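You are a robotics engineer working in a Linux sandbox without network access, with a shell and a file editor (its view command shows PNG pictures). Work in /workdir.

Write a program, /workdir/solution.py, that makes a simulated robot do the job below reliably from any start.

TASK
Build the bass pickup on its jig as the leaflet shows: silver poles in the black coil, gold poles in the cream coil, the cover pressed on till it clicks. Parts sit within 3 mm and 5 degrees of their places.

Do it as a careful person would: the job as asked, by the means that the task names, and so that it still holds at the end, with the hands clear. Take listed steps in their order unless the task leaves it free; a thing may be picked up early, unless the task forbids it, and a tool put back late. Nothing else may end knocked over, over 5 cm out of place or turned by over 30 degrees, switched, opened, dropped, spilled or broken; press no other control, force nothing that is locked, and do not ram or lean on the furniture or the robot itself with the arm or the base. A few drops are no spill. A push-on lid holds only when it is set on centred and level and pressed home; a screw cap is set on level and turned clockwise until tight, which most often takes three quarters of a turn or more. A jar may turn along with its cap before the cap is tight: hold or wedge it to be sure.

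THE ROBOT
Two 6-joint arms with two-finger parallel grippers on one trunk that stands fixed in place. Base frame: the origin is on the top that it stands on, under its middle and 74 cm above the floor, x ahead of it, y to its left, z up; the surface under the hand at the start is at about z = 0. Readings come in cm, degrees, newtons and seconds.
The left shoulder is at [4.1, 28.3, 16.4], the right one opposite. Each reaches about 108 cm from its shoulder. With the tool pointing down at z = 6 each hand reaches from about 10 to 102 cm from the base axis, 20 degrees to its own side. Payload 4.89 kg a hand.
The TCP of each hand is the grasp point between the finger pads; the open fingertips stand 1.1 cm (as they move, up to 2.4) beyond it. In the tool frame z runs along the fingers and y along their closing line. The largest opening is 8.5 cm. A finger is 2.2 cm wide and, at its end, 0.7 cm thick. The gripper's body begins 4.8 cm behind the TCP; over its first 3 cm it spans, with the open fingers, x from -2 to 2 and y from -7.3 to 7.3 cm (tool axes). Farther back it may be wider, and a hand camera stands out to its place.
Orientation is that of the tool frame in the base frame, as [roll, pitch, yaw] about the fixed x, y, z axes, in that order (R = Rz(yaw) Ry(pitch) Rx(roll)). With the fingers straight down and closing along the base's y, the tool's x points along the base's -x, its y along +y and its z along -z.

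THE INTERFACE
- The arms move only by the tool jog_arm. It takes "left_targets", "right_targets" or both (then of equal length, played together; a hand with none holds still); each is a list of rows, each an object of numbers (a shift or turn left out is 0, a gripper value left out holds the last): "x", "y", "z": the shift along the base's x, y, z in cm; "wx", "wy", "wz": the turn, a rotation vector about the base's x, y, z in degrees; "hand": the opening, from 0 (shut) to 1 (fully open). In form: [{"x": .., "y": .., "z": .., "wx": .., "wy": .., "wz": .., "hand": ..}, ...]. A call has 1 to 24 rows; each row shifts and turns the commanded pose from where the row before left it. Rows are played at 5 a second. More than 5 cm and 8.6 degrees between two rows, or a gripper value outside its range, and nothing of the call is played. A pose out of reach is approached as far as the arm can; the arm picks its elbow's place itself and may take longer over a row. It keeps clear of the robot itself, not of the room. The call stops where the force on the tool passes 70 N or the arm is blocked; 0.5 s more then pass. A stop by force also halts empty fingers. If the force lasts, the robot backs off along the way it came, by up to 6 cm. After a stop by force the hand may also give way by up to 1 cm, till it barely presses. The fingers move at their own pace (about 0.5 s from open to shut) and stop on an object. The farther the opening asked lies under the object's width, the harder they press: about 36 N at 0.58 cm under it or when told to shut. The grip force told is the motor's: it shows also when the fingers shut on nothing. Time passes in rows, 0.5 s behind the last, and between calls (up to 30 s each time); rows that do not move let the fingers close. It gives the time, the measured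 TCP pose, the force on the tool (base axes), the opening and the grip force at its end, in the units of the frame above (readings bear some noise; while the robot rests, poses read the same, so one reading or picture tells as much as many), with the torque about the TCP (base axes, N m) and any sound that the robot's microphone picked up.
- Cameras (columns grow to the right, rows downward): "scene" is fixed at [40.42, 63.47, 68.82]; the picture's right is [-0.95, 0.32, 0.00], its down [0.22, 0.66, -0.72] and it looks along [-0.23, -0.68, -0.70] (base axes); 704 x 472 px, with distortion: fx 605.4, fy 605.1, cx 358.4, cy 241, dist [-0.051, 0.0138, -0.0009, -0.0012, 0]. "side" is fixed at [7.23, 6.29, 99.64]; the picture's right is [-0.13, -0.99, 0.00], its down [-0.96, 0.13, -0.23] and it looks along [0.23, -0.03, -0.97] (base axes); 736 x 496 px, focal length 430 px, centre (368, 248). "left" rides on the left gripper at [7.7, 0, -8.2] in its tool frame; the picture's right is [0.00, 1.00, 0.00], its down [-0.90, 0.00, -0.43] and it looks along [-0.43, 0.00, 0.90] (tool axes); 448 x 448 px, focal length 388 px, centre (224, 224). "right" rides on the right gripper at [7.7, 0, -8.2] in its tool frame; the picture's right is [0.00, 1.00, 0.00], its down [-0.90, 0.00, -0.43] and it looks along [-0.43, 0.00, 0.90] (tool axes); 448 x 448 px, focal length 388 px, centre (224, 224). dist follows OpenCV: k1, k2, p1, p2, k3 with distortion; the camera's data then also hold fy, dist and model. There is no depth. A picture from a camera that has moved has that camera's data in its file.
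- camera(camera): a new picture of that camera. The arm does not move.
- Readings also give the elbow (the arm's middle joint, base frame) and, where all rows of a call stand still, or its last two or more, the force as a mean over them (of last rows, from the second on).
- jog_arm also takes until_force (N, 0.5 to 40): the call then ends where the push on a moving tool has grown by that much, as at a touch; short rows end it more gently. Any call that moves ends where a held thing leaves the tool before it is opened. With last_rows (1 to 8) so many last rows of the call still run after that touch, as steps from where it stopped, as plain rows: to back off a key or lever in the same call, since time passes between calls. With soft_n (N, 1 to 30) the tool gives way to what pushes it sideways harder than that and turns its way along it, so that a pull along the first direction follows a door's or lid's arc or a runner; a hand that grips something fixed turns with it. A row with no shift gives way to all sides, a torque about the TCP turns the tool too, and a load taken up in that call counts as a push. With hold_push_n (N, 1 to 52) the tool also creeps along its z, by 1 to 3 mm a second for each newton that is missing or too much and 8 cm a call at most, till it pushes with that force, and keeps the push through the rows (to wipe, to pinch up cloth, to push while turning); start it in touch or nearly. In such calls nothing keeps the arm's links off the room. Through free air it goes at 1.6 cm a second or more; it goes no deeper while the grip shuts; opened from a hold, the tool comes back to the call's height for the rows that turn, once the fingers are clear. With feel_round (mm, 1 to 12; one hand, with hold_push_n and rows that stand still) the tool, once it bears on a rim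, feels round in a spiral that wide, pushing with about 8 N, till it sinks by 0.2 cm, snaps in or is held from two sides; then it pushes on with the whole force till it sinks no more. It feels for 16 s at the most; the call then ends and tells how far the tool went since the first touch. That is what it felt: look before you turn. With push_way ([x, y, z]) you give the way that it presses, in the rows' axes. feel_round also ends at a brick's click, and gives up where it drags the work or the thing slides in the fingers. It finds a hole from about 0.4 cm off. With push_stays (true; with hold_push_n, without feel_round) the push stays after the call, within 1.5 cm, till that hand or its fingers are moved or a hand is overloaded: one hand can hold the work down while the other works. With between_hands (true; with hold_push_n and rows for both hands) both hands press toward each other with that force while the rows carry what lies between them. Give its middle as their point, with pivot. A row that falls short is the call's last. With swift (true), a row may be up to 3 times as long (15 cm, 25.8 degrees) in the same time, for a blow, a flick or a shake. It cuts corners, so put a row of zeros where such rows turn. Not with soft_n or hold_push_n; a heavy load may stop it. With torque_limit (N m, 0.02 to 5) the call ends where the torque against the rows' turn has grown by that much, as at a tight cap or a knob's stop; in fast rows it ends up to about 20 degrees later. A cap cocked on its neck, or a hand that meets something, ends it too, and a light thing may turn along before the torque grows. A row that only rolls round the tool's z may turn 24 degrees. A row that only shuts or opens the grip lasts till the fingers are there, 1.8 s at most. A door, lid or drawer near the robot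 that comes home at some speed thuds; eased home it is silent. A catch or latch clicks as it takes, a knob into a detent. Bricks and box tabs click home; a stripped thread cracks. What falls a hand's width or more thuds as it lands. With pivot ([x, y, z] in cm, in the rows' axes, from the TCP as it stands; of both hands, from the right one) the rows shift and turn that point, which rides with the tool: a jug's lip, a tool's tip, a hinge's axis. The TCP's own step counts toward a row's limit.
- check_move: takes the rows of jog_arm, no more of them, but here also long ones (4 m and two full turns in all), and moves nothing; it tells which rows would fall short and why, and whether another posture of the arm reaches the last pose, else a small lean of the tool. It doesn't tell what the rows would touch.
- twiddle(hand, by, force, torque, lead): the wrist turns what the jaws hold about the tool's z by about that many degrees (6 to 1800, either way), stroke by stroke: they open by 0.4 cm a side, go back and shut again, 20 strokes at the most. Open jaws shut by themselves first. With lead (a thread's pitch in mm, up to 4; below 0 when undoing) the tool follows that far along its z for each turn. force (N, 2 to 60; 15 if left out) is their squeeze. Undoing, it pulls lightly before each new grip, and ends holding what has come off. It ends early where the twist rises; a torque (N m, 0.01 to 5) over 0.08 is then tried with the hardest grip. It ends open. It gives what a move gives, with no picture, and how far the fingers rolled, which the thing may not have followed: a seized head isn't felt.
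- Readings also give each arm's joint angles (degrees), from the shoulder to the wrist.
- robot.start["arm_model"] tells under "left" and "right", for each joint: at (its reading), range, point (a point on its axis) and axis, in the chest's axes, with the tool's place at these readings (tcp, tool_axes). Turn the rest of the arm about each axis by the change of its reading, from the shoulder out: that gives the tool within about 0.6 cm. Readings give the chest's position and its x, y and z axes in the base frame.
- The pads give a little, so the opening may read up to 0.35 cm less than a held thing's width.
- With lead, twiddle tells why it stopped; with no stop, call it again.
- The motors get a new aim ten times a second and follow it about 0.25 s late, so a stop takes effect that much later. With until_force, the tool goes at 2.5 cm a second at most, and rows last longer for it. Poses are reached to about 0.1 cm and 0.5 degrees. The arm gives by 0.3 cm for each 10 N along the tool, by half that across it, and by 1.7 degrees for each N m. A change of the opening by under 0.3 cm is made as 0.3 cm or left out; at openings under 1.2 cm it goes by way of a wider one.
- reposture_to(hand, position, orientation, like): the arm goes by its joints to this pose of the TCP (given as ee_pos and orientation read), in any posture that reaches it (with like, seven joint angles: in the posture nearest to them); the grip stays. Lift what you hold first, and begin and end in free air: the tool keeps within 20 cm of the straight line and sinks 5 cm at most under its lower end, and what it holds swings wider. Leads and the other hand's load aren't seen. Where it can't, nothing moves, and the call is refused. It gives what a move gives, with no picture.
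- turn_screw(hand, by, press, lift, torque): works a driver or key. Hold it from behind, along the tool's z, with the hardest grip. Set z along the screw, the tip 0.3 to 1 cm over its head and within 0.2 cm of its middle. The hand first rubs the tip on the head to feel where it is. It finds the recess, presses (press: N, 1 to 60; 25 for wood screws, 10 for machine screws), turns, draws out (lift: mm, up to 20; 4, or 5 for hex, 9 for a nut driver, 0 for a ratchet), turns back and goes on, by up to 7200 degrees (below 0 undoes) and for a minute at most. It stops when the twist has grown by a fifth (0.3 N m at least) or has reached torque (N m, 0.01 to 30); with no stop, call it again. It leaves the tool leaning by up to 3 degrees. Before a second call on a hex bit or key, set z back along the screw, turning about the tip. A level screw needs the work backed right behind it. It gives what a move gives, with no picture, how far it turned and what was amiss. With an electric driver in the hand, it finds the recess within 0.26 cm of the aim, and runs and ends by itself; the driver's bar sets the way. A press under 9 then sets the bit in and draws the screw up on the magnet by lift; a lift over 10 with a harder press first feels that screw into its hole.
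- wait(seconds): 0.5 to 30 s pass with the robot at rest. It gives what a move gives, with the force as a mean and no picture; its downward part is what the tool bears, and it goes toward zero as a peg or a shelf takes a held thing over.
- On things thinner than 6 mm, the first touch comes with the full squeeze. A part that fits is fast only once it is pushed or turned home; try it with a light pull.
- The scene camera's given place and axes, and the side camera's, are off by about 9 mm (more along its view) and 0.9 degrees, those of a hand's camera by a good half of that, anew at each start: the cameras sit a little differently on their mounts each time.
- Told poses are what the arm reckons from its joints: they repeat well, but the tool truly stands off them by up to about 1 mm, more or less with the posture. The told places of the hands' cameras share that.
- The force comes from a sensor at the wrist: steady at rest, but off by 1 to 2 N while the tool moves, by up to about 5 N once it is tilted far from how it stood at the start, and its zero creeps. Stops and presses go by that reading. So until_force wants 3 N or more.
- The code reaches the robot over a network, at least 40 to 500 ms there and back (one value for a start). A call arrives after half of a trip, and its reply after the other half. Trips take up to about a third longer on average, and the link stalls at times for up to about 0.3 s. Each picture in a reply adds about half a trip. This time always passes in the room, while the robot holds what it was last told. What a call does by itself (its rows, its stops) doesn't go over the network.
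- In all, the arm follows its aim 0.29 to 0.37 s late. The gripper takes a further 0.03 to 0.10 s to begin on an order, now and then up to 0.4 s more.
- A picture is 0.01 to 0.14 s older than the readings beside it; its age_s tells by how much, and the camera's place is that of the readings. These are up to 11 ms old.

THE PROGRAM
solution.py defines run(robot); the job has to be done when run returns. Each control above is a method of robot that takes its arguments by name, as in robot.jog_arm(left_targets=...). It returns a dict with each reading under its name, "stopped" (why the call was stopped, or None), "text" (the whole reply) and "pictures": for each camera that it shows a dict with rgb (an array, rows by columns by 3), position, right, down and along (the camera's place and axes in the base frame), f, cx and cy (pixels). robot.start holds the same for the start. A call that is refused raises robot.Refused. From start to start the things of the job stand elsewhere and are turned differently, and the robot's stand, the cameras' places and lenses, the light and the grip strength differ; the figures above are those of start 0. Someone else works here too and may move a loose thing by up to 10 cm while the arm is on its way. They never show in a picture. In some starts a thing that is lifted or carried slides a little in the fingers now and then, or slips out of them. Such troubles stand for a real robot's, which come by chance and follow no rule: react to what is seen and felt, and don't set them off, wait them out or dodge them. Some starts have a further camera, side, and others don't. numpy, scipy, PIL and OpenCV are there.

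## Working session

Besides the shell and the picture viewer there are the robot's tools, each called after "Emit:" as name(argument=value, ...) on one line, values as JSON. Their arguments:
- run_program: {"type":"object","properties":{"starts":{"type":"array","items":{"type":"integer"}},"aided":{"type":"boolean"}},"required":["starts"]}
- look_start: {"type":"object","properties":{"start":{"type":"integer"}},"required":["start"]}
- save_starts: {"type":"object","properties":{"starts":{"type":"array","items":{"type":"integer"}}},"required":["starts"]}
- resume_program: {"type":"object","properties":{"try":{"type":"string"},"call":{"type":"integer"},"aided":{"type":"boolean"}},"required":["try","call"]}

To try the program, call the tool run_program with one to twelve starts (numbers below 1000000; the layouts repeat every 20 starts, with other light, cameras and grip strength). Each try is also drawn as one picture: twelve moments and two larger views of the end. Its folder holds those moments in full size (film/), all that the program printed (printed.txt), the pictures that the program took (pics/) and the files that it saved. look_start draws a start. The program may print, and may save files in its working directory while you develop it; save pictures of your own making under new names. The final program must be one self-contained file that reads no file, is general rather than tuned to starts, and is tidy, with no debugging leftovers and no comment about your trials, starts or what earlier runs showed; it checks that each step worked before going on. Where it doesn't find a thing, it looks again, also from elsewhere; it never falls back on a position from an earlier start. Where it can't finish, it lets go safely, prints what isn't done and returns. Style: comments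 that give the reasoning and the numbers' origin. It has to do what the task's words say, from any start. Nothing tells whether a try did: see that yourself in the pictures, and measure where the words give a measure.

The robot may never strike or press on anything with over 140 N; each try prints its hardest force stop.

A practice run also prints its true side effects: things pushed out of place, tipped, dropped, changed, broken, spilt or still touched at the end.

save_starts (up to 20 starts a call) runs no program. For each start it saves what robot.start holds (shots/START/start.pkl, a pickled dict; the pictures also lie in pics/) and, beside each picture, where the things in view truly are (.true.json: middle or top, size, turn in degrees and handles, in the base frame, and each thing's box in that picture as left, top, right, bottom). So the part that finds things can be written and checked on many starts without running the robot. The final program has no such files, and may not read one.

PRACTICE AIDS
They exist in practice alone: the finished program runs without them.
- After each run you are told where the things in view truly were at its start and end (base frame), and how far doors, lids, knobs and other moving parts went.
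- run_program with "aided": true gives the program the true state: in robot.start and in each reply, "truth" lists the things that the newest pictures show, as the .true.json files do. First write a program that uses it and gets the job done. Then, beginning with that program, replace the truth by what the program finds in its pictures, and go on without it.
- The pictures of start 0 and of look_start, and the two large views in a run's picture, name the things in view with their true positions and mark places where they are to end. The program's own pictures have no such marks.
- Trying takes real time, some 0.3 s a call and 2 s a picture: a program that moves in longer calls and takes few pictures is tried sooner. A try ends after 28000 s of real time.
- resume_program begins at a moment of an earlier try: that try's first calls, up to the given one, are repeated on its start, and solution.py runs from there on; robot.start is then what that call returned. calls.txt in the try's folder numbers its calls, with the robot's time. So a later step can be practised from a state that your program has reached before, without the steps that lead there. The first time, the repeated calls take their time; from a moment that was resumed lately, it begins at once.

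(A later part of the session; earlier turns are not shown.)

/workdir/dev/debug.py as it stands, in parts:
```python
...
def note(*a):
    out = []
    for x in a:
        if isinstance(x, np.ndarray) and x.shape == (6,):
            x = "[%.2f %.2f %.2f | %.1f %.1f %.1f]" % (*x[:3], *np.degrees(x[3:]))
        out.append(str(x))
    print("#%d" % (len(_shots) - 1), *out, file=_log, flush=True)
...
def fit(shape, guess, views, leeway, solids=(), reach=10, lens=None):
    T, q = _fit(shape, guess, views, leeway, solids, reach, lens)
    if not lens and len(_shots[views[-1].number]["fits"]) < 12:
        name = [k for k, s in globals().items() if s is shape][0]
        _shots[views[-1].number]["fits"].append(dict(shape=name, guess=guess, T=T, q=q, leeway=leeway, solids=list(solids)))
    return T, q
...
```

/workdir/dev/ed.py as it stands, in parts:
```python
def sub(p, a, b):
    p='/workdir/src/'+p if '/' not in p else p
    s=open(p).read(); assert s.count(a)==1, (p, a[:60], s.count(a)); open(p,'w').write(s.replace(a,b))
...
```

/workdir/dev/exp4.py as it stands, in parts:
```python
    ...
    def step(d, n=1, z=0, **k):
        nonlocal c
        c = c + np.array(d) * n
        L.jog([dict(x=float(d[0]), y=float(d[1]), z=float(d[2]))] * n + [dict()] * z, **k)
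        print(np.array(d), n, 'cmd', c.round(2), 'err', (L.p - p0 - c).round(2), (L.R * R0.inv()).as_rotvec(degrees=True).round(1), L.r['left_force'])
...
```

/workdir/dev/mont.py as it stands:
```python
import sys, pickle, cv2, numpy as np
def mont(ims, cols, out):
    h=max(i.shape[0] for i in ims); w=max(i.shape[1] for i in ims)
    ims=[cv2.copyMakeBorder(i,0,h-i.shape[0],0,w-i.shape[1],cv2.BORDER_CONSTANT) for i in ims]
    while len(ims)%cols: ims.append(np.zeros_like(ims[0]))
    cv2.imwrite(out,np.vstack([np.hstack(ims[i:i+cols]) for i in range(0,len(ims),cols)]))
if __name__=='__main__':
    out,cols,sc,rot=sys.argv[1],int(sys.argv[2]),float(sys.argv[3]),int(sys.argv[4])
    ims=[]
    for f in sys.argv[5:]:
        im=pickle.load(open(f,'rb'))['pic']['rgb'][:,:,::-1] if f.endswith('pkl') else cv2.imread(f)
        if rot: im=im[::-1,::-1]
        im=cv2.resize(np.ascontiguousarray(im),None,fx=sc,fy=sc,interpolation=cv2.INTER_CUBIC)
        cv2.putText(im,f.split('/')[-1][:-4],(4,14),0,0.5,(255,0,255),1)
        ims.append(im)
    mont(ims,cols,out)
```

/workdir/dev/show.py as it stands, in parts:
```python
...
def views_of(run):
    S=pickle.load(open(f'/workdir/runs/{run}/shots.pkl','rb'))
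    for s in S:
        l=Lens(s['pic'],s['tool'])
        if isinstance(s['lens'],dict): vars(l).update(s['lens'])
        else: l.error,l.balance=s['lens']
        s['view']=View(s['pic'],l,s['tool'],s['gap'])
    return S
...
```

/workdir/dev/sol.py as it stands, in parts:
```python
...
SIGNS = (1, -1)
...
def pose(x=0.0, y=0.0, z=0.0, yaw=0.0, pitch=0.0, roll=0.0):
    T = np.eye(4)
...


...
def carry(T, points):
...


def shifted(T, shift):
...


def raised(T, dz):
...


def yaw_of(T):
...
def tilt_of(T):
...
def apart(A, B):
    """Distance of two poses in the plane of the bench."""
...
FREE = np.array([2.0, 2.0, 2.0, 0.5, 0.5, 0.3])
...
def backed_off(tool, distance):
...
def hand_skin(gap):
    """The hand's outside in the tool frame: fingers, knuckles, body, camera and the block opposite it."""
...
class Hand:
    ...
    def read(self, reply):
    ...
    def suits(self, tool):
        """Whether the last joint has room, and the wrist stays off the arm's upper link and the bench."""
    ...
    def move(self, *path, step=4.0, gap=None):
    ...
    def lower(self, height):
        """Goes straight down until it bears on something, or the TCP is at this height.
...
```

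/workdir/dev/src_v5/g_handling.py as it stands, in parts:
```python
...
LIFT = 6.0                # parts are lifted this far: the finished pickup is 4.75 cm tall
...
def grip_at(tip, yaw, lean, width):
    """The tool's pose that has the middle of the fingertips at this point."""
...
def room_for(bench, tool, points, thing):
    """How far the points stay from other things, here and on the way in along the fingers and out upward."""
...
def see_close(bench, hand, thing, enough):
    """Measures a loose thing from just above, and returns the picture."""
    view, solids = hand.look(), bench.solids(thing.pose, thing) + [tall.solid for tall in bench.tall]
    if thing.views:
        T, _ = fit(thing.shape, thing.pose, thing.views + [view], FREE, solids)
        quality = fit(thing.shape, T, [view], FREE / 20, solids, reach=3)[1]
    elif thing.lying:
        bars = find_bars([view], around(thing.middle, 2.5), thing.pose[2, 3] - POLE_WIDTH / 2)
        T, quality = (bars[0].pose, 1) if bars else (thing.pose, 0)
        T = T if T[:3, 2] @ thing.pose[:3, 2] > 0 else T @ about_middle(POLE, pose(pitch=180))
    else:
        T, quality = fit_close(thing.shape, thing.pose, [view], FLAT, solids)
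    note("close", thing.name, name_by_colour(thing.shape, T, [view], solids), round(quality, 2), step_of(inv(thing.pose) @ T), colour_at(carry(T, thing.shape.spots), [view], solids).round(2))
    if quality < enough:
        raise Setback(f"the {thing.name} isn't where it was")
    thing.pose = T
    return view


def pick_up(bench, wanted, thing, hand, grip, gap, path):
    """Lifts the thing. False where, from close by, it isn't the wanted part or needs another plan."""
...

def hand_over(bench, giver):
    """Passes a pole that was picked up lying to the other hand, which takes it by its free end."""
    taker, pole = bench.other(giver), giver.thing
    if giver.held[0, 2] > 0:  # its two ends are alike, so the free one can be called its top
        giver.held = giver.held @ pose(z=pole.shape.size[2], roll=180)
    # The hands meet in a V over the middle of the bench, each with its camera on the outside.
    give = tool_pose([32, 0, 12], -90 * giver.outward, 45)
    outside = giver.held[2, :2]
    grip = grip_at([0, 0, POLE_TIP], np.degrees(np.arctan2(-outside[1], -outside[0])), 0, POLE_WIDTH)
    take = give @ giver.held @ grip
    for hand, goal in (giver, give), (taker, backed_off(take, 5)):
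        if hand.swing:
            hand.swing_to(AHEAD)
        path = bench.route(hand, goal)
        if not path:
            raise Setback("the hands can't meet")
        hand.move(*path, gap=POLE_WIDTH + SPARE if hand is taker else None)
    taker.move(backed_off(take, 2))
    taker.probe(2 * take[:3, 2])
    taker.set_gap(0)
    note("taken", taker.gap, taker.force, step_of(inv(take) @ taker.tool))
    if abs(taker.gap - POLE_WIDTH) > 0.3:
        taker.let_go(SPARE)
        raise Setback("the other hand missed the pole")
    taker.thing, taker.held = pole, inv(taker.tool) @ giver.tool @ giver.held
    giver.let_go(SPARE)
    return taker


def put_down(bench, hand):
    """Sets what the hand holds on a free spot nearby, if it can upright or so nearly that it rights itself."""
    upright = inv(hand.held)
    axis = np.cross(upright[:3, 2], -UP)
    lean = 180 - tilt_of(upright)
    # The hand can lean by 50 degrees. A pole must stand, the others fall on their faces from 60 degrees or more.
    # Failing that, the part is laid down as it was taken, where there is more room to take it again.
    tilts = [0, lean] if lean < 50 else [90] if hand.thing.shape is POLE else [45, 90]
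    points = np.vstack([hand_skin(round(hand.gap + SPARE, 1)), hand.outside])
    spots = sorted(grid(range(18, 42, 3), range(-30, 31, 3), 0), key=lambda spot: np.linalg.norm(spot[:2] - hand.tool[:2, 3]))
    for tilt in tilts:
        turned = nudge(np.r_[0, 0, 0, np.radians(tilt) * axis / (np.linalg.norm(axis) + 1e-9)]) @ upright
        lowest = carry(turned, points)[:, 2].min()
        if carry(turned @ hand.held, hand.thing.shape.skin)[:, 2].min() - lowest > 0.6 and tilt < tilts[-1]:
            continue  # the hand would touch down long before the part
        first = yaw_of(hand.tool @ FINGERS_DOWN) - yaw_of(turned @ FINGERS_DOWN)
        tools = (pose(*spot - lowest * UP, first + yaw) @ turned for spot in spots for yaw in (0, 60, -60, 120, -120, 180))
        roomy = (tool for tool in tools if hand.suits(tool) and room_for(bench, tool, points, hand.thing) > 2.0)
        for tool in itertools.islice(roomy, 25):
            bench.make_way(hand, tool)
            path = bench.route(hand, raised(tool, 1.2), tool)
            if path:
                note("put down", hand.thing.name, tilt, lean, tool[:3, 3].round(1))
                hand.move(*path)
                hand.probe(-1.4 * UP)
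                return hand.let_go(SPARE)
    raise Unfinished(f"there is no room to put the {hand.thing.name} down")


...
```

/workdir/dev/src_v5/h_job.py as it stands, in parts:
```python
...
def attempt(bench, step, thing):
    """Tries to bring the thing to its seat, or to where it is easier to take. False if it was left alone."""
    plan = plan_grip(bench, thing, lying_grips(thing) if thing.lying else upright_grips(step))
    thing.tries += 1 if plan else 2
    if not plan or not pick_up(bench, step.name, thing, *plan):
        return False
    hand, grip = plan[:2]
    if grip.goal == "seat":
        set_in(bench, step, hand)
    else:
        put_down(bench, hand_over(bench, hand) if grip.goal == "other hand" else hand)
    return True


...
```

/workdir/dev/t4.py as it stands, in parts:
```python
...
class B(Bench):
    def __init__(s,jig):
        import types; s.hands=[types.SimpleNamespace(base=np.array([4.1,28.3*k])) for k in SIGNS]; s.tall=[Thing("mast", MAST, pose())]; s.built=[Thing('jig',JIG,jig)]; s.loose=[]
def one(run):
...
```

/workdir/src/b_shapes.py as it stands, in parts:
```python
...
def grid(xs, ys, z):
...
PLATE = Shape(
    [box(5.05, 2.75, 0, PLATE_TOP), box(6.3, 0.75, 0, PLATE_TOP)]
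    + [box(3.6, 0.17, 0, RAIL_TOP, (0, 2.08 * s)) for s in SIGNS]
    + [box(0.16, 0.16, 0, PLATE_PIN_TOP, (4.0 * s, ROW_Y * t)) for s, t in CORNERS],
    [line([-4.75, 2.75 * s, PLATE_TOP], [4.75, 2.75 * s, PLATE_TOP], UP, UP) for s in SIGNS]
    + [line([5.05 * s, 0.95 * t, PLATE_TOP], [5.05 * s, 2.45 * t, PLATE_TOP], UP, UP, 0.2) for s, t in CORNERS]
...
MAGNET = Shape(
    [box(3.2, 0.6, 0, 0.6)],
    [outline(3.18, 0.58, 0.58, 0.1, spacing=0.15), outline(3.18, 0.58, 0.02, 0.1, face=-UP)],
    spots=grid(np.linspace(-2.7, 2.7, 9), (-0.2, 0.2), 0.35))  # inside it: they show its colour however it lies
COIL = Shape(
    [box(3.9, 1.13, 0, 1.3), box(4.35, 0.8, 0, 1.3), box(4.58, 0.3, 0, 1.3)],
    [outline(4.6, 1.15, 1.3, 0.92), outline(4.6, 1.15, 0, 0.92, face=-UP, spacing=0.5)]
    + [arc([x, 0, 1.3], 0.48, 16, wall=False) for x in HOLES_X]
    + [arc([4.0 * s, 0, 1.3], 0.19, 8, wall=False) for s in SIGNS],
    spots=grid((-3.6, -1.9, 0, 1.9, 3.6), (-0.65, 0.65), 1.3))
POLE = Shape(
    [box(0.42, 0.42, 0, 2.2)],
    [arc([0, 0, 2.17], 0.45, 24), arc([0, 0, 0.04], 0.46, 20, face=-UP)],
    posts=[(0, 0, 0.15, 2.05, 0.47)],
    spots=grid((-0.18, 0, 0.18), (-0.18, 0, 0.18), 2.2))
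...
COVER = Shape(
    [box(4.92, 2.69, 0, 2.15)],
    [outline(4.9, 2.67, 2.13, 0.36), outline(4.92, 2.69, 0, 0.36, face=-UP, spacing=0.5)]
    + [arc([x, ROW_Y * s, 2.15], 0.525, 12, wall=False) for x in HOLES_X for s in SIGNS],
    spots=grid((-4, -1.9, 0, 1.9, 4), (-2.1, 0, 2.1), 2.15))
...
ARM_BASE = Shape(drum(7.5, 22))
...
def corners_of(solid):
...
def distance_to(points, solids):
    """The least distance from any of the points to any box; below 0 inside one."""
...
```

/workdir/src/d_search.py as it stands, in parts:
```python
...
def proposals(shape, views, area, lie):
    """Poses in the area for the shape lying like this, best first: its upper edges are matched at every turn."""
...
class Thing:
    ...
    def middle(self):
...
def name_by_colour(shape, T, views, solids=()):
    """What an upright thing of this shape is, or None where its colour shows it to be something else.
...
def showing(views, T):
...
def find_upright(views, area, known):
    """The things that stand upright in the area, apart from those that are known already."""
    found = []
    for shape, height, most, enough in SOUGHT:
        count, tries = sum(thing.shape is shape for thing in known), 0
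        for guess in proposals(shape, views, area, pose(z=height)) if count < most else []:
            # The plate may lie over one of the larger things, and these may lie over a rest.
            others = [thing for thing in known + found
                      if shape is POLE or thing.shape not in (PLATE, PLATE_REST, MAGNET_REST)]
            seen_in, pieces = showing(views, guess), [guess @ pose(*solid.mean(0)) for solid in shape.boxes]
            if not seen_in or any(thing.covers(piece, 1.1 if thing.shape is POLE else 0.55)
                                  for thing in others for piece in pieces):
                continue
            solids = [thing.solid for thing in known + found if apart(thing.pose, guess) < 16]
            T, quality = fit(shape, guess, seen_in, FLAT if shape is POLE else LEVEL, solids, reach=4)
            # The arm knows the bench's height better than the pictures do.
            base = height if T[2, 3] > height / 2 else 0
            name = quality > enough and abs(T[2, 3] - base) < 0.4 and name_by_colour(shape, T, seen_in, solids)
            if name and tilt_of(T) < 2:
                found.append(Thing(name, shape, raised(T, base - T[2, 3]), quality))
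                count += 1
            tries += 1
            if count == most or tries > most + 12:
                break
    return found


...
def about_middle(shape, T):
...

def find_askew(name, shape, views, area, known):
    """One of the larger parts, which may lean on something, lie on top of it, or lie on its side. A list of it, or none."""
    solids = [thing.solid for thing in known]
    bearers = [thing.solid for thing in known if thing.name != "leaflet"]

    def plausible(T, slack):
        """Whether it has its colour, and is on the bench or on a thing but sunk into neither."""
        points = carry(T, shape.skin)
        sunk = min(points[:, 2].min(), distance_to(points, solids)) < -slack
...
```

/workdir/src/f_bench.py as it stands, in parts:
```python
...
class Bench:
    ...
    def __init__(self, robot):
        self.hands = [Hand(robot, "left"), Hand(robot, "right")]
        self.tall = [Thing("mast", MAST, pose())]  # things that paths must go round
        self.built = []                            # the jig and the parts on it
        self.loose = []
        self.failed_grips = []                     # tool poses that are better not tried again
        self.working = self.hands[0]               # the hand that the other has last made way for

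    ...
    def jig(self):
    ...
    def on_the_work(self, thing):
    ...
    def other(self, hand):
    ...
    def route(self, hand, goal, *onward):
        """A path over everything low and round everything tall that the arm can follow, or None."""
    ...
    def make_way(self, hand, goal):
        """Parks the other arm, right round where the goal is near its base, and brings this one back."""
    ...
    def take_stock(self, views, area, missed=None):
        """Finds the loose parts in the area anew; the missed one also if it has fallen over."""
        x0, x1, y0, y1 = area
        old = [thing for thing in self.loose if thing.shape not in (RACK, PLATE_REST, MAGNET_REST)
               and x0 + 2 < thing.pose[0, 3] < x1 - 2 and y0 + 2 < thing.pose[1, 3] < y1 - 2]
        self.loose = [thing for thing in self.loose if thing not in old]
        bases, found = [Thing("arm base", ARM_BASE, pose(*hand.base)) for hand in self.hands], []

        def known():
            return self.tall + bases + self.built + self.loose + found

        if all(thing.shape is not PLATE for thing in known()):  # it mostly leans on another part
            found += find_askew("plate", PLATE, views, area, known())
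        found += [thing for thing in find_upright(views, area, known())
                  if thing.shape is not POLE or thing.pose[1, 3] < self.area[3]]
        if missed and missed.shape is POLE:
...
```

View /tmp/a.png

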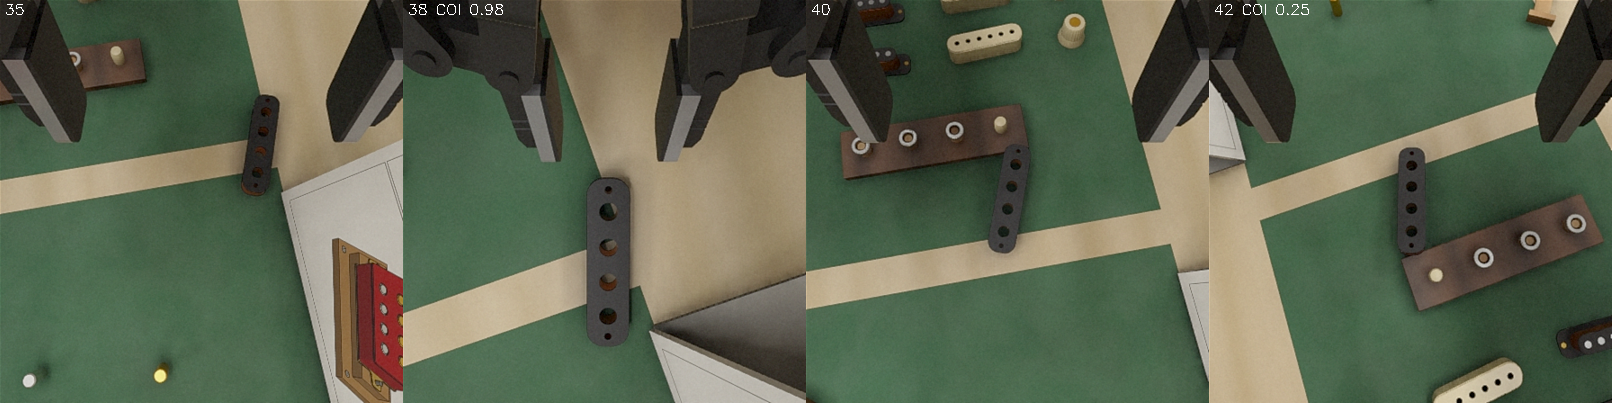

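```bash
cd /workdir; python3 - <<'EOF'
import sys; sys.path.insert(0,'dev')
from ed import *
s=open('src/d_search.py').read()
i=s.index('def find_askew(')
s=s[:i]+'''def clearance(points, solids):
    """How far the points are from the bench or a thing; below 0 if they are sunk into one."""
    return min(points[:, 2].min(), distance_to(points, solids))


def fit_askew(shape, guess, views, solids):
    if shape is not MAGNET:
        return fit(shape, guess, views, FREE, solids)
    # The magnet's edges lie so close together that they hardly show its roll and its height.
    # It is kept flat or on edge, and let down onto what bears it.
    T, quality = fit(shape, guess, views, FREE * [1, 1, 1, 0.06, 1, 1], solids, reach=4)
    drop = clearance(carry(T, shape.skin), solids)
    return raised(T, -drop) if 0 < drop < 0.4 else T, quality


def find_askew(name, shape, views, area, known):
    """One of the larger parts, which may lean on something, lie on it, or lie on its side. A list of one or none."""
    solids = [thing.solid for thing in known]
    bearers = [thing.solid for thing in known if thing.name != "leaflet"]

    def plausible(T, slack):
        """Whether it has its colour, and is on the bench or on a thing but sunk into neither."""
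        points, seen_in = carry(T, shape.skin), showing(views, T)
        # The plate may hide what bears it, and a coil on its side shows its winding, which is alike in both.
        return (seen_in and clearance(points, solids) > -slack
                and clearance(points, bearers) < slack + (2.2 if shape is PLATE else 0)
                and (shape is COIL and abs(T[2, 2]) < 0.8 or name_by_colour(shape, T, seen_in) == name))

    def ranked(guesses):
        fits = [fit_askew(shape, T, showing(views, T), solids) for T in guesses]
        return sorted((result for result in fits if plausible(result[0], 0.4)), key=lambda result: -result[1])

    _, width, height = shape.size
    sides = {PLATE: (), COVER: SIGNS}.get(shape, (1,))
    guesses = []
    for lie in [pose()] + [pose(0, s * height / 2, width / 2, roll=90 * s) for s in sides]:
        for ledge in 0, 1.1, 2.3, 3.4, 4.5:  # the things on the bench offer ledges up to the finished pickup's height
            guesses += [T for T in proposals(shape, views, area, raised(lie, ledge))[:20] if plausible(T, 1.5)][:3]
    best = ranked(guesses)[:3]
    tilts = [pose(pitch=12 * s) for s in SIGNS] + [pose(roll=18 * s) for s in SIGNS if shape is not MAGNET]
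    best += ranked([T @ about_middle(shape, tilt) for T, _ in best for tilt in tilts])
    T, quality = max(best, key=lambda result: result[1], default=(None, 0))
    if quality < 0.7:
        return []
    if T[2, 2] < 0 and shape not in (PLATE, COVER):  # the others are alike above and below
        T = T @ about_middle(shape, pose(roll=180))
    note("askew", name, round(quality, 2), T[:3, 3].round(1), round(tilt_of(T)))
    thing = Thing(name, shape, T, quality)
    thing.views = showing(views, T)
    return [thing]
'''
open('src/d_search.py','w').write(s)
sub('g_handling.py','''        T, _ = fit(thing.shape, thing.pose, thing.views + [view], FREE, solids)
''','''        T, _ = fit_askew(thing.shape, thing.pose, thing.views + [view], solids)
''')
sub('g_handling.py','''    spots = sorted(grid(range(18, 42, 3), range(-30, 31, 3), 0), key=lambda spot: np.linalg.norm(spot[:2] - hand.tool[:2, 3]))
''','''    # The station's mat reaches 28 cm to either side of the jig.
    spots = grid(range(18, 42, 3), bench.jig.pose[1, 3] + np.arange(-24, 25, 3), 0)
    spots = sorted(spots, key=lambda spot: np.linalg.norm(spot[:2] - hand.tool[:2, 3]))
''')
sub('g_handling.py','''def hand_over(bench, giver):
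''','''def slide_clear(bench, thing):
    """Slides a part that the fingers can't get round into the open, under their shut tips. False if it can't."""
    solids = bench.solids(thing.pose, thing) + [other.solid for other in bench.tall + bench.arm_bases]
    least = min(distance_to(thing.outside, solids), 0.4) - 0.15  # it may slide along what it lies against
    ways = []
    for yaw, length in itertools.product(range(0, 360, 15), (3, 6, 9)):
        shift = carry(pose(yaw=yaw), [length, 0, 0])
        rooms = [distance_to(thing.outside + k * shift, solids) for k in np.linspace(0, 1, 2 * length + 1)]
        if min(rooms) > least:
            # Room counts up to a finger's need; so does coming nearer to the jig, where both hands reach well.
            ways.append((min(rooms[-1], 2.5) - 0.15 * apart(shifted(thing.pose, shift), bench.jig.pose), shift))
    top = np.r_[thing.middle[:2, 3], carry(thing.pose, corners_of(thing.shape.boxes[0]))[:, 2].max()]
    tools = [grip_at(top, yaw, lean, 0) for lean in (0, 20, -20, 40, -40) for yaw in range(0, 360, 30)]
    for _, shift in sorted(ways, key=lambda way: -way[0])[:3]:
        roomy = [tool for tool in tools
                 if all(room_for(bench, shifted(tool, k * shift), hand_skin(0), thing) > 0 for k in (0, 0.5, 1))]
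        for hand in sorted(bench.hands, key=lambda hand: -hand.outward * top[1]):
            for tool in [tool for tool in roomy if hand.suits(tool) and hand.suits(shifted(tool, shift))][:20]:
                bench.make_way(hand, tool)
                path = bench.route(hand, backed_off(tool, LIFT), raised(tool, 1.5), tool, shifted(tool, shift))
                if path:
                    note("slide", hand.side, thing.name, thing.pose[:3, 3].round(1), shift.round(1), "lean %.0f" % (180 - tilt_of(tool)))
                    hand.move(*path, raised(tool, 1.5), gap=0)
                    hand.lower(tool[2, 3] - 1.0)
                    hand.move(shifted(hand.aim, shift), step=0.6)
                    thing.pose = shifted(thing.pose, shift)
                    hand.move(raised(hand.aim, 2), step=1.0)
                    return True
    return False


def hand_over(bench, giver):
''')
sub('f_bench.py','''        self.built = []                            # the jig and the parts on it
''','''        self.arm_bases = [Thing("arm base", ARM_BASE, pose(*hand.base)) for hand in self.hands]
        self.built = []                            # the jig and the parts on it
''')
sub('f_bench.py','''        bases, found = [Thing("arm base", ARM_BASE, pose(*hand.base)) for hand in self.hands], []
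''','''        found = []
''')
sub('f_bench.py','''self.tall + bases + self.built''','''self.tall + self.arm_bases + self.built''')
sub('h_job.py','''    thing.tries += 1 if plan else 2
    if not plan or not pick_up(bench, step.name, thing, *plan):
        return False
''','''    thing.tries += 1 if plan else 2
    if not plan:
        # A pole would fall or roll, and sliding a part off the work would drag the others along.
        return thing.shape is not POLE and not bench.on_the_work(thing) and slide_clear(bench, thing)
    if not pick_up(bench, step.name, thing, *plan):
        return False
''')
EOF
sed -i 's/s.loose=\[\]$/s.loose=[]; s.arm_bases=[Thing("b",ARM_BASE,pose(4.1,28.3*k)) for k in SIGNS]/' dev/t4.py
bash dev/build.sh dev/debug.py; timeout 550 python3 dev/t24.py 9 018_start135 017_start112 | cut -c1-200
```

```text
018_start135
  #19 10v None 25s: magnet rest [34.5 29.2  0. ] t0 q1.00; plate [40.6  8.5  1.1] t11 q0.97; cover [ 40.4 -17.6   0. ] t0 q0.93; rack [28.3 -9.5  0. ] t0 q1.00; black coil [44.5 28.5  0. ] t0 q0.97; c
  #24 3v plate 5s: plate [36.9  7.8  1.3] t2 q0.99; cream coil [42.7  8.7  0. ] t0 q1.00
  #32 3v None 5s: plate [29.8  7.9  2.5] t1 q0.95; cream coil [42.7  8.6  0. ] t0 q0.99
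  #39 3v magnet 3s: magnet [19.7  7.   0.6] t89 q0.99
  #44 3v magnet 3s: magnet [19.7  7.   0.6] t90 q0.99
  #54 10v magnet 27s: plate rest [26.8 24.5  0. ] t0 q1.00; magnet [19.7  7.   0.6] t90 q1.00
  #64 10v magnet 26s: plate rest [26.8 24.5  0. ] t0 q1.00
  #74 10v magnet 26s: plate rest [26.8 24.5  0. ] t0 q1.00
  #84 10v magnet 26s: plate rest [26.8 24.5  0. ] t0 q1.00
017_start112
  #19 10v None 23s: plate [34.2 29.1  1.3] t13 q0.99; cover [  0.4 -11.2   0. ] t0 q0.98; rack [23.3 -9.5  0. ] t0 q1.00; cream coil [34.   0.7  0. ] t0 q1.00; black coil [22.7 31.6  0. ] t0 q0.96; pl
  #27 3v None 5s: magnet rest [31.6 27.   0. ] t0 q1.00; black coil [22.6 31.6  0. ] t0 q0.98; magnet [31.6 27.   1. ] t0 q0.98
  #36 3v magnet 4s: cream coil [34.   0.7  0. ] t0 q0.99; magnet [24.8  7.7  2.7] t1 q0.99
  #41 3v magnet 4s: cream coil [34.   0.7  0. ] t0 q0.99; magnet [24.8  7.7  2.8] t4 q0.99
  #51 10v magnet 27s: plate rest [21.8 24.5  0. ] t0 q1.00; magnet [24.8  7.6  2.8] t3 q0.99
  #98 3v gold pole 5s: gold pole [31.9 -1.9  0.5] t90 q1.00
  #106 3v gold pole 6s: gold pole [31.8 -2.2  0.5] t90 q1.00
  #110 3v gold pole 7s: gold pole [33.  -2.9  0. ] t0 q0.77
```

```bash
cd /workdir; cat > dev/t25.py <<'EOF'
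import sys; sys.path.insert(0,'/workdir/dev')
from t4 import *
S=views_of('018_start135')
true=pose(19.6,7.3,0.6,10)@pose(roll=90)@pose(z=-0.3)
for g in list(range(45,55)),list(range(55,65)),list(range(65,75)):
    vs=[S[i]['view'] for i in g]
    lie=pose(0,0.3,0.6,roll=90)
    P=proposals(MAGNET,vs,(-6,56,-36,43),lie)
    d=[np.linalg.norm(carry(T,[0,0,.3])-[19.6,7.3,.6]) for T in P]
    k=int(np.argmin(d)); print(len(P),k,d[k],yaw_of(P[k]),[ (i,P[i][:2,3].round(0).tolist()) for i in range(60) if name_by_colour(MAGNET,P[i],showing(vs,P[i]) or vs)])
EOF
python3 dev/t25.py
```

```text
296 16 6.224001770744898e-13 12.0 [(5, [51.0, 2.0]), (7, [51.0, 13.0]), (16, [20.0, 8.0]), (20, [12.0, 37.0]), (31, [-3.0, -2.0]), (38, [54.0, 18.0]), (48, [-4.0, 4.0]), (56, [-2.0, 5.0])]
303 21 6.224001770744898e-13 12.0 [(4, [51.0, 2.0]), (7, [51.0, 14.0]), (18, [52.0, 19.0]), (21, [20.0, 8.0]), (22, [12.0, 37.0]), (31, [-3.0, -2.0]), (40, [54.0, 18.0]), (49, [-3.0, 5.0]), (53, [40.0, 37.0]), (59, [39.0, 37.0])]
290 18 6.224001770744898e-13 12.0 [(6, [51.0, 3.0]), (7, [51.0, 14.0]), (18, [20.0, 8.0]), (22, [12.0, 37.0]), (34, [-3.0, -2.0]), (47, [54.0, 19.0]), (56, [-3.0, 5.0]), (57, [-4.0, 4.0])]
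```

```bash
cd /workdir; python3 - <<'EOF'
import sys; sys.path.insert(0,'dev')
from ed import *
sub('d_search.py','''        # The plate may hide what bears it, and a coil on its side shows its winding, which is alike in both.
        return (seen_in and clearance(points, solids) > -slack
                and clearance(points, bearers) < slack + (2.2 if shape is PLATE else 0)
                and (shape is COIL and abs(T[2, 2]) < 0.8 or name_by_colour(shape, T, seen_in) == name))
''','''        # A coil on its side shows its winding, which is alike in both; and the plate may hide what bears it.
        return (seen_in and (shape is COIL and abs(T[2, 2]) < 0.8 or name_by_colour(shape, T, seen_in) == name)
                and clearance(points, solids) > -slack
                and clearance(points, bearers) < slack + (2.2 if shape is PLATE else 0))
''')
sub('d_search.py','''            guesses += [T for T in proposals(shape, views, area, raised(lie, ledge))[:20] if plausible(T, 1.5)][:3]
''','''            # Any straight edge looks somewhat like the magnet, so it may come far down the list.
            likely = (T for T in proposals(shape, views, area, raised(lie, ledge))[:80] if plausible(T, 1.5))
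            guesses += itertools.islice(likely, 8 if shape is MAGNET else 3)
''')
EOF
bash dev/build.sh dev/debug.py; timeout 550 python3 dev/t24.py 12 018_start135 017_start112 | cut -c1-200
```

```text
018_start135
  #19 10v None 25s: magnet rest [34.5 29.2  0. ] t0 q1.00; plate [40.6  8.5  1.1] t11 q0.97; cover [ 40.4 -17.6   0. ] t0 q0.93; rack [28.3 -9.5  0. ] t0 q1.00; black coil [44.5 28.5  0. ] t0 q0.97; c
  #24 3v plate 5s: plate [36.9  7.8  1.3] t2 q0.99; cream coil [42.7  8.7  0. ] t0 q1.00
  #32 3v None 5s: plate [29.8  7.9  2.5] t1 q0.95; cream coil [42.7  8.6  0. ] t0 q0.99
  #39 3v magnet 3s: magnet [19.7  7.   0.6] t89 q0.99
  #44 3v magnet 4s: magnet [19.7  7.   0.6] t90 q0.99
  #54 10v magnet 30s: plate rest [26.8 24.5  0. ] t0 q1.00; magnet [19.7  7.   0.6] t90 q1.00
  #64 10v magnet 29s: plate rest [26.8 24.5  0. ] t0 q1.00; magnet [19.6  7.6  0.6] t90 q0.99
  #74 10v magnet 30s: plate rest [26.8 24.5  0. ] t0 q1.00; magnet [19.7  7.   0.6] t90 q0.99
  #84 10v magnet 29s: plate rest [26.8 24.5  0. ] t0 q1.00; magnet [19.7  7.   0.6] t90 q0.99
  #94 10v magnet 30s: plate rest [26.8 24.5  0. ] t0 q1.00; magnet [19.6  7.   0.5] t90 q0.99
  #104 10v magnet 30s: plate rest [26.8 24.5  0. ] t0 q1.00; magnet [19.7  7.   0.6] t90 q0.99
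  #114 10v magnet 28s: plate rest [26.8 24.5  0. ] t0 q1.00; magnet [19.7  7.   0.6] t90 q1.00
017_start112
  #19 10v None 22s: plate [34.2 29.1  1.3] t13 q0.99; cover [  0.4 -11.2   0. ] t0 q0.98; rack [23.3 -9.5  0. ] t0 q1.00; cream coil [34.   0.7  0. ] t0 q1.00; black coil [22.7 31.6  0. ] t0 q0.96; pl
  #27 3v None 5s: magnet rest [31.6 27.   0. ] t0 q1.00; black coil [22.6 31.6  0. ] t0 q0.98; magnet [31.6 27.   1. ] t0 q0.98
  #36 3v magnet 4s: cream coil [34.   0.7  0. ] t0 q0.99; magnet [24.8  7.7  2.7] t1 q0.99
  #41 3v magnet 4s: cream coil [34.   0.7  0. ] t0 q0.99; magnet [24.8  7.7  2.8] t4 q0.99
  #51 10v magnet 29s: plate rest [21.8 24.5  0. ] t0 q1.00; magnet [24.8  7.6  2.8] t3 q0.99
  #98 3v gold pole 6s: gold pole [31.9 -1.9  0.5] t90 q1.00
  #106 3v gold pole 6s: gold pole [31.8 -2.2  0.5] t90 q1.00
  #110 3v gold pole 6s: gold pole [33.  -2.9  0. ] t0 q0.77
```

Emit:
run_program(starts=[126,127,135])

```text
start 126: the program ran to its end; ended at 508 s after 328 calls; force stops 0; side effects: none; picture: runs/019_start126/film.png
truly, at the start (base frame, cm): base plate middle [37.2, 20.9, 2.0], turned -56.0 degrees; bar magnet middle [41.9, 21.4, 1.3], turned -69.0 degrees; black coil middle [20.5, 18.9, 0.7], turned 21.0 degrees; silver pole piece middle [15.7, 7.5, 1.1], turned 111.0 degrees; silver pole piece middle [23.8, -25.0, 1.1], turned 34.0 degrees; silver pole piece middle [12.2, -1.2, 1.1], turned -65.0 degrees; silver pole piece middle [42.1, -0.9, 1.1], turned -178.0 degrees; cream coil middle [34.2, 7.5, 0.7], turned -57.0 degrees; gold pole piece middle [15.3, -12.9, 1.1], turned 5.0 degrees; gold pole piece middle [9.5, -7.3, 1.1], turned -67.0 degrees; gold pole piece middle [30.5, -23.1, 1.1], turned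 98.0 degrees; gold pole piece middle [31.6, -19.2, 1.1], turned 82.0 degrees; bass cover middle [38.5, -10.5, 1.1], turned -100.0 degrees; leaflet middle [57.8, 10.6, 13.3], turned -91.0 degrees; magnet rest middle [41.9, 21.4, 0.5], turned -69.0 degrees; plate rest middle [34.4, 18.6, 0.7], turned -69.0 degrees
truly, at the end (base frame, cm): base plate middle [24.8, 8.0, 3.2], turned -90.0 degrees; bar magnet middle [44.7, 23.0, 0.3], turned -68.0 degrees; black coil middle [20.5, 18.9, 0.7], turned 21.0 degrees; silver pole piece middle [15.7, 7.5, 1.1], turned 111.0 degrees; silver pole piece middle [23.8, -25.0, 1.1], turned 34.0 degrees; silver pole piece middle [12.2, -1.2, 1.1], turned -65.0 degrees; silver pole piece middle [42.1, -0.9, 1.1], turned -178.0 degrees; cream coil middle [34.2, 7.5, 0.7], turned -57.0 degrees; gold pole piece middle [15.3, -12.9, 1.1], turned 5.0 degrees; gold pole piece middle [9.5, -7.3, 1.1], turned -67.0 degrees; gold pole piece middle [30.5, -23.1, 1.1], turned 98.0 degrees; gold pole piece middle [31.6, -19.2, 1.1], turned 82.0 degrees; bass cover middle [38.5, -10.5, 1.1], turned -100.0 degrees; switch tip middle [34.3, 46.5, 1.6], turned -90.0 degrees; control knob middle [42.8, 55.3, 1.0], turned -90.0 degrees; knurled nut middle [30.3, 46.5, 1.8], turned -90.0 degrees
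Setback: the fingers missed the magnet.
Setback: the fingers missed the magnet.
Setback: the fingers missed the magnet.
Setback: the fingers missed the magnet.
Setback: the fingers missed the magnet.
Setback: the fingers missed the magnet.
Setback: the fingers missed the magnet.
Stopped: no magnet was found that can be taken. Not done: magnet, black coil, cream coil, silver pole, gold pole, cover.
pictures 83 cpu 68

start 127: the program ran to its end; ended at 632 s after 409 calls; force stops 0; side effects: none; picture: runs/019_start127/film.png
truly, at the start (base frame, cm): base plate middle [10.2, 7.2, 0.8], turned -90.0 degrees; bar magnet middle [24.6, 26.7, 1.3], turned -74.0 degrees; black coil middle [35.7, 23.3, 0.7], turned 87.0 degrees; silver pole piece middle [18.2, -26.2, 1.1], turned 30.0 degrees; silver pole piece middle [8.8, -8.2, 1.1], turned 12.0 degrees; silver pole piece middle [3.7, -16.5, 1.1], turned -166.0 degrees; silver pole piece middle [24.6, 18.2, 1.1], turned -35.0 degrees; cream coil middle [32.5, 7.0, 0.7], turned -114.0 degrees; gold pole piece middle [28.9, 17.2, 1.1], turned -158.0 degrees; gold pole piece middle [33.3, 14.5, 1.1], turned -33.0 degrees; gold pole piece middle [8.2, 15.9, 1.1], turned 150.0 degrees; gold pole piece middle [23.6, -23.1, 1.1], turned -13.0 degrees; bass cover middle [31.3, -10.3, 1.1], turned 70.0 degrees; leaflet middle [52.5, 11.0, 13.3], turned -89.0 degrees; control knob middle [37.8, 55.3, 1.0], turned -90.0 degrees
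truly, at the end (base frame, cm): base plate middle [19.8, 8.0, 3.2], turned -90.0 degrees; bar magnet middle [19.8, 8.0, 2.9], turned -90.0 degrees; black coil middle [18.6, 8.0, 3.9], turned 90.0 degrees; silver pole piece middle [18.6, 7.1, 3.7], turned 91.0 degrees; silver pole piece middle [18.6, 9.0, 3.7], turned 24.0 degrees; silver pole piece middle [18.6, 10.9, 3.7], turned -135.0 degrees; silver pole piece middle [18.6, 5.2, 3.7], turned -99.0 degrees; cream coil middle [21.0, 8.0, 3.9], turned -90.0 degrees; gold pole piece middle [21.0, 5.2, 3.7], turned 139.0 degrees; gold pole piece middle [21.0, 7.1, 3.7], turned -96.0 degrees; gold pole piece middle [21.0, 10.9, 3.7], turned 119.0 degrees; gold pole piece middle [21.0, 9.0, 3.7], turned 65.0 degrees; bass cover middle [19.8, 8.0, 3.7], turned 90.0 degrees; control knob middle [37.8, 55.3, 1.0], turned -90.0 degrees; switch tip middle [29.3, 46.5, 1.6], turned -90.0 degrees; leaflet middle [52.7, -75.0, 13.3], turned -90.0 degrees
Setback: the cover isn't where it was.
The pickup is built and its cover has clicked.
pictures 84 cpu 65

start 135: the program ran to its end; ended at 590 s after 400 calls; force stops 0; side effects: none; picture: runs/019_start135/film.png
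truly, at the start (base frame, cm): base plate middle [40.5, 8.5, 1.9], turned -50.0 degrees; bar magnet middle [34.5, 29.2, 1.3], turned -66.0 degrees; black coil middle [44.5, 28.5, 0.7], turned 76.0 degrees; silver pole piece middle [22.3, 5.6, 1.1], turned -177.0 degrees; silver pole piece middle [9.6, -2.2, 1.1], turned 61.0 degrees; silver pole piece middle [34.8, -22.6, 1.1], turned -170.0 degrees; silver pole piece middle [20.6, -0.5, 1.1], turned -39.0 degrees; cream coil middle [42.7, 8.6, 0.7], turned -100.0 degrees; gold pole piece middle [41.7, -1.0, 1.1], turned 117.0 degrees; gold pole piece middle [24.0, 13.3, 1.1], turned 14.0 degrees; gold pole piece middle [7.3, -7.0, 1.1], turned 116.0 degrees; gold pole piece middle [47.5, -9.0, 1.1], turned -60.0 degrees; bass cover middle [40.4, -17.6, 1.1], turned 91.0 degrees; leaflet middle [62.0, 8.4, 13.3], turned -92.0 degrees; pole rack middle [28.3, -9.5, 0.7], turned -90.0 degrees; switch tip middle [39.3, 46.5, 1.6], turned -90.0 degrees
truly, at the end (base frame, cm): base plate middle [29.8, 8.0, 3.2], turned -90.0 degrees; bar magnet middle [29.8, 8.0, 2.9], turned -90.0 degrees; black coil middle [28.6, 8.0, 3.9], turned -90.0 degrees; silver pole piece middle [28.6, 5.2, 3.7], turned 135.0 degrees; silver pole piece middle [28.6, 7.1, 3.7], turned 156.0 degrees; silver pole piece middle [28.6, 10.9, 3.7], turned -98.0 degrees; silver pole piece middle [28.6, 9.0, 3.7], turned -11.0 degrees; cream coil middle [31.0, 8.0, 3.9], turned -90.0 degrees; gold pole piece middle [31.0, 10.8, 3.7], turned 175.0 degrees; gold pole piece middle [31.0, 5.1, 3.7], turned -52.0 degrees; gold pole piece middle [31.0, 8.9, 3.7], turned 108.0 degrees; gold pole piece middle [31.0, 7.0, 3.7], turned 0.0 degrees;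 bass cover middle [29.8, 8.0, 3.7], turned 90.0 degrees; switch tip middle [39.3, 46.5, 1.6], turned -90.0 degrees; knurled nut middle [35.3, 46.5, 1.8], turned -90.0 degrees; control knob middle [47.8, 55.3, 1.0], turned -90.0 degrees
The pickup is built and its cover has clicked.
pictures 81 cpu 62
```

```bash
cd /workdir; sed -n '/===== magnet/,$p' runs/019_start126/notes.txt | cut -c1-200 | head -60; grep "^#2[89] " runs/019_start126/moves.txt | cut -c1-200;  python3 dev/show.py 019_start126 /tmp/a.png 4 0.9 28 29 30n 33 34 38 39 44
```

```text
#27 ===== magnet
#27 plan left magnet [41.9 21.4  1. ] tilt 0 cost -0.31 lean 0 1.2 seat 1.2
#28 close magnet magnet 0.99 [0.04 0.04 -0.00 | 0.0 -0.0 0.1] [0.49 0.51 0.56]
#29 close magnet magnet 0.83 [-0.03 0.03 -0.00 | -0.0 -0.0 -0.2] [0.33 0.34 0.36]
#29 gap 0.0 1.2
#29 SETBACK the fingers missed the magnet
#32 stock [('magnet', [42.8, 21.8, 1.0], 0, 0.97)]
#32 plan left magnet [42.8 21.8  1. ] tilt 0 cost -0.31 lean 0 1.2 seat 1.2
#33 close magnet magnet 1.0 [0.01 0.03 -0.00 | 0.0 -0.0 0.1] [0.5  0.5  0.56]
#34 close magnet magnet 0.9 [0.02 0.01 -0.00 | -0.0 -0.0 -0.3] [0.3  0.31 0.35]
#34 gap 0.0 1.2
#34 SETBACK the fingers missed the magnet
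#37 stock [('magnet', [44.7, 23.0, 0.0], 0, 0.91)]
#37 plan left magnet [44.7 23.   0. ] tilt 0 cost 1.81 lean 32 1.2 bench 1.2
#38 close magnet magnet 0.99 [0.08 0.05 -0.00 | -0.0 0.0 0.0] [0.62 0.63 0.71]
#39 close magnet magnet 0.98 [0.01 -0.02 -0.00 | -0.0 -0.0 0.2] [0.75 0.79 0.88]
#39 gap 0.0 1.2
#39 SETBACK the fingers missed the magnet
#42 stock [('magnet', [44.6, 23.0, 0.0], 0, 1.0)]
#42 plan left magnet [44.6 23.   0. ] tilt 0 cost 1.79 lean 32 1.2 bench 1.2
#43 close magnet magnet 1.0 [-0.02 0.06 -0.00 | 0.0 -0.0 -0.0] [0.65 0.68 0.77]
#44 close magnet magnet 0.94 [-0.04 -0.01 -0.00 | 0.0 -0.0 0.0] [0.66 0.68 0.76]
#44 gap 0.0 1.2
#44 SETBACK the fingers missed the magnet
#47 stock [('magnet', [44.7, 23.0, 0.0], 0, 1.0)]
#47 plan left magnet [44.7 23.   0. ] tilt 0 cost 1.95 lean 45 1.2 bench 1.2
#48 close magnet magnet 1.0 [-0.04 0.08 -0.00 | 0.0 -0.0 -0.1] [0.69 0.71 0.8 ]
#49 close magnet magnet 1.0 [0.01 -0.03 -0.00 | 0.0 -0.0 0.1] [0.64 0.67 0.75]
#49 gap 0.0 1.2
#49 SETBACK the fingers missed the magnet
#52 stock [('magnet', [44.6, 23.0, 0.0], 0, 1.0)]
#52 plan left magnet [44.6 23.   0. ] tilt 0 cost 2.79 lean 32 1.2 bench 1.2
#53 close magnet magnet 0.99 [0.02 0.03 -0.00 | -0.0 0.0 0.2] [0.57 0.59 0.67]
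#54 close magnet magnet 0.97 [0.01 0.01 -0.00 | -0.0 0.0 0.0] [0.74 0.76 0.85]
#54 gap 0.0 1.2
#54 SETBACK the fingers missed the magnet
#57 stock [('magnet', [44.7, 23.0, 0.0], 0, 1.0)]
#57 plan left magnet [44.7 23.   0. ] tilt 0 cost 2.83 lean 32 1.2 bench 1.2
#58 close magnet magnet 1.0 [0.02 0.07 -0.00 | 0.0 -0.0 -0.0] [0.67 0.69 0.78]
#59 close magnet magnet 0.91 [-0.05 -0.01 -0.00 | 0.0 -0.0 -0.1] [0.65 0.67 0.76]
#59 gap 0.0 1.2
#59 SETBACK the fingers missed the magnet
#62 stock [('magnet', [44.7, 23.0, 0.0], 0, 1.0)]
#72 stock [('cover', [38.4, -10.5, 0.0], 0, 0.9), ('cream coil', [34.2, 7.6, 0.0], 0, 1.0), ('black coil', [20.5, 18.9, 0.0], 0, 0.99), ('magnet', [44.6, 23.1, 0.0], 0, 0.88), ('plate rest', [34.4, 18
#82 stock [('cover', [38.5, -10.6, 0.0], 0, 0.91), ('cream coil', [34.2, 7.6, 0.0], 0, 0.99), ('black coil', [20.5, 18.9, 0.0], 0, 0.99), ('magnet', [44.7, 23.0, 0.0], 0, 0.97), ('plate rest', [34.4, 
#28 t171.3 l 2 {} at [41.79 21.53  6.16] yaw -69 tw -59/-59 off [-0.03  0.07  0.02] [-0.   0.1 -0.2] gap 2.36 F [-0.3 -0.1 -0.4] None []
#28 t174.9 l 14 {'until_force': 5} at [41.77 21.42  3.67] yaw -69 tw -58/-58 off [-0.05 -0.04  0.03] [-0.   0.1 -0.3] gap 2.36 F [0.  0.  0.2] None []
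#29 t176.5 l 1 {} at [41.79 21.42  3.91] yaw -69 tw -58/-58 off [-0.03 -0.04  0.27] [-0.   0.1 -0.3] gap 0.0 F [-1.1  0.5  7.1] None []
#29 t178.1 l 1 {} at [41.78 21.42  3.95] yaw -69 tw -58/-58 off [-0.04 -0.04  0.31] [ 0.1  0.1 -0.3] gap 0.61 F [-0.2  0.3  1.2] None []
#29 t180.1 l 6 {} at [41.8  21.44  8.14] yaw -69 tw -59/-58 off [ 0.01  0.02 -0.31] [-0.1 -0.  -0. ] gap 0.61 F [ 0.   0.4 -0.3] None []
#29 t181.4 l 1 {} at [41.81 21.44  8.14] yaw -69 tw -58/-58 off [0.01 0.   0.  ] [-0.  -0.   0.4] gap 8.51 F [ 0.   0.5 -0.3] None []
#29 t186.8 l 22 {} at [41.64 20.37 19.6 ] yaw 80 tw 86/85 off [0.04 0.08 0.03] [0.1 0.1 0.4] gap 8.51 F [-0.5  0.2  0. ] None []
```

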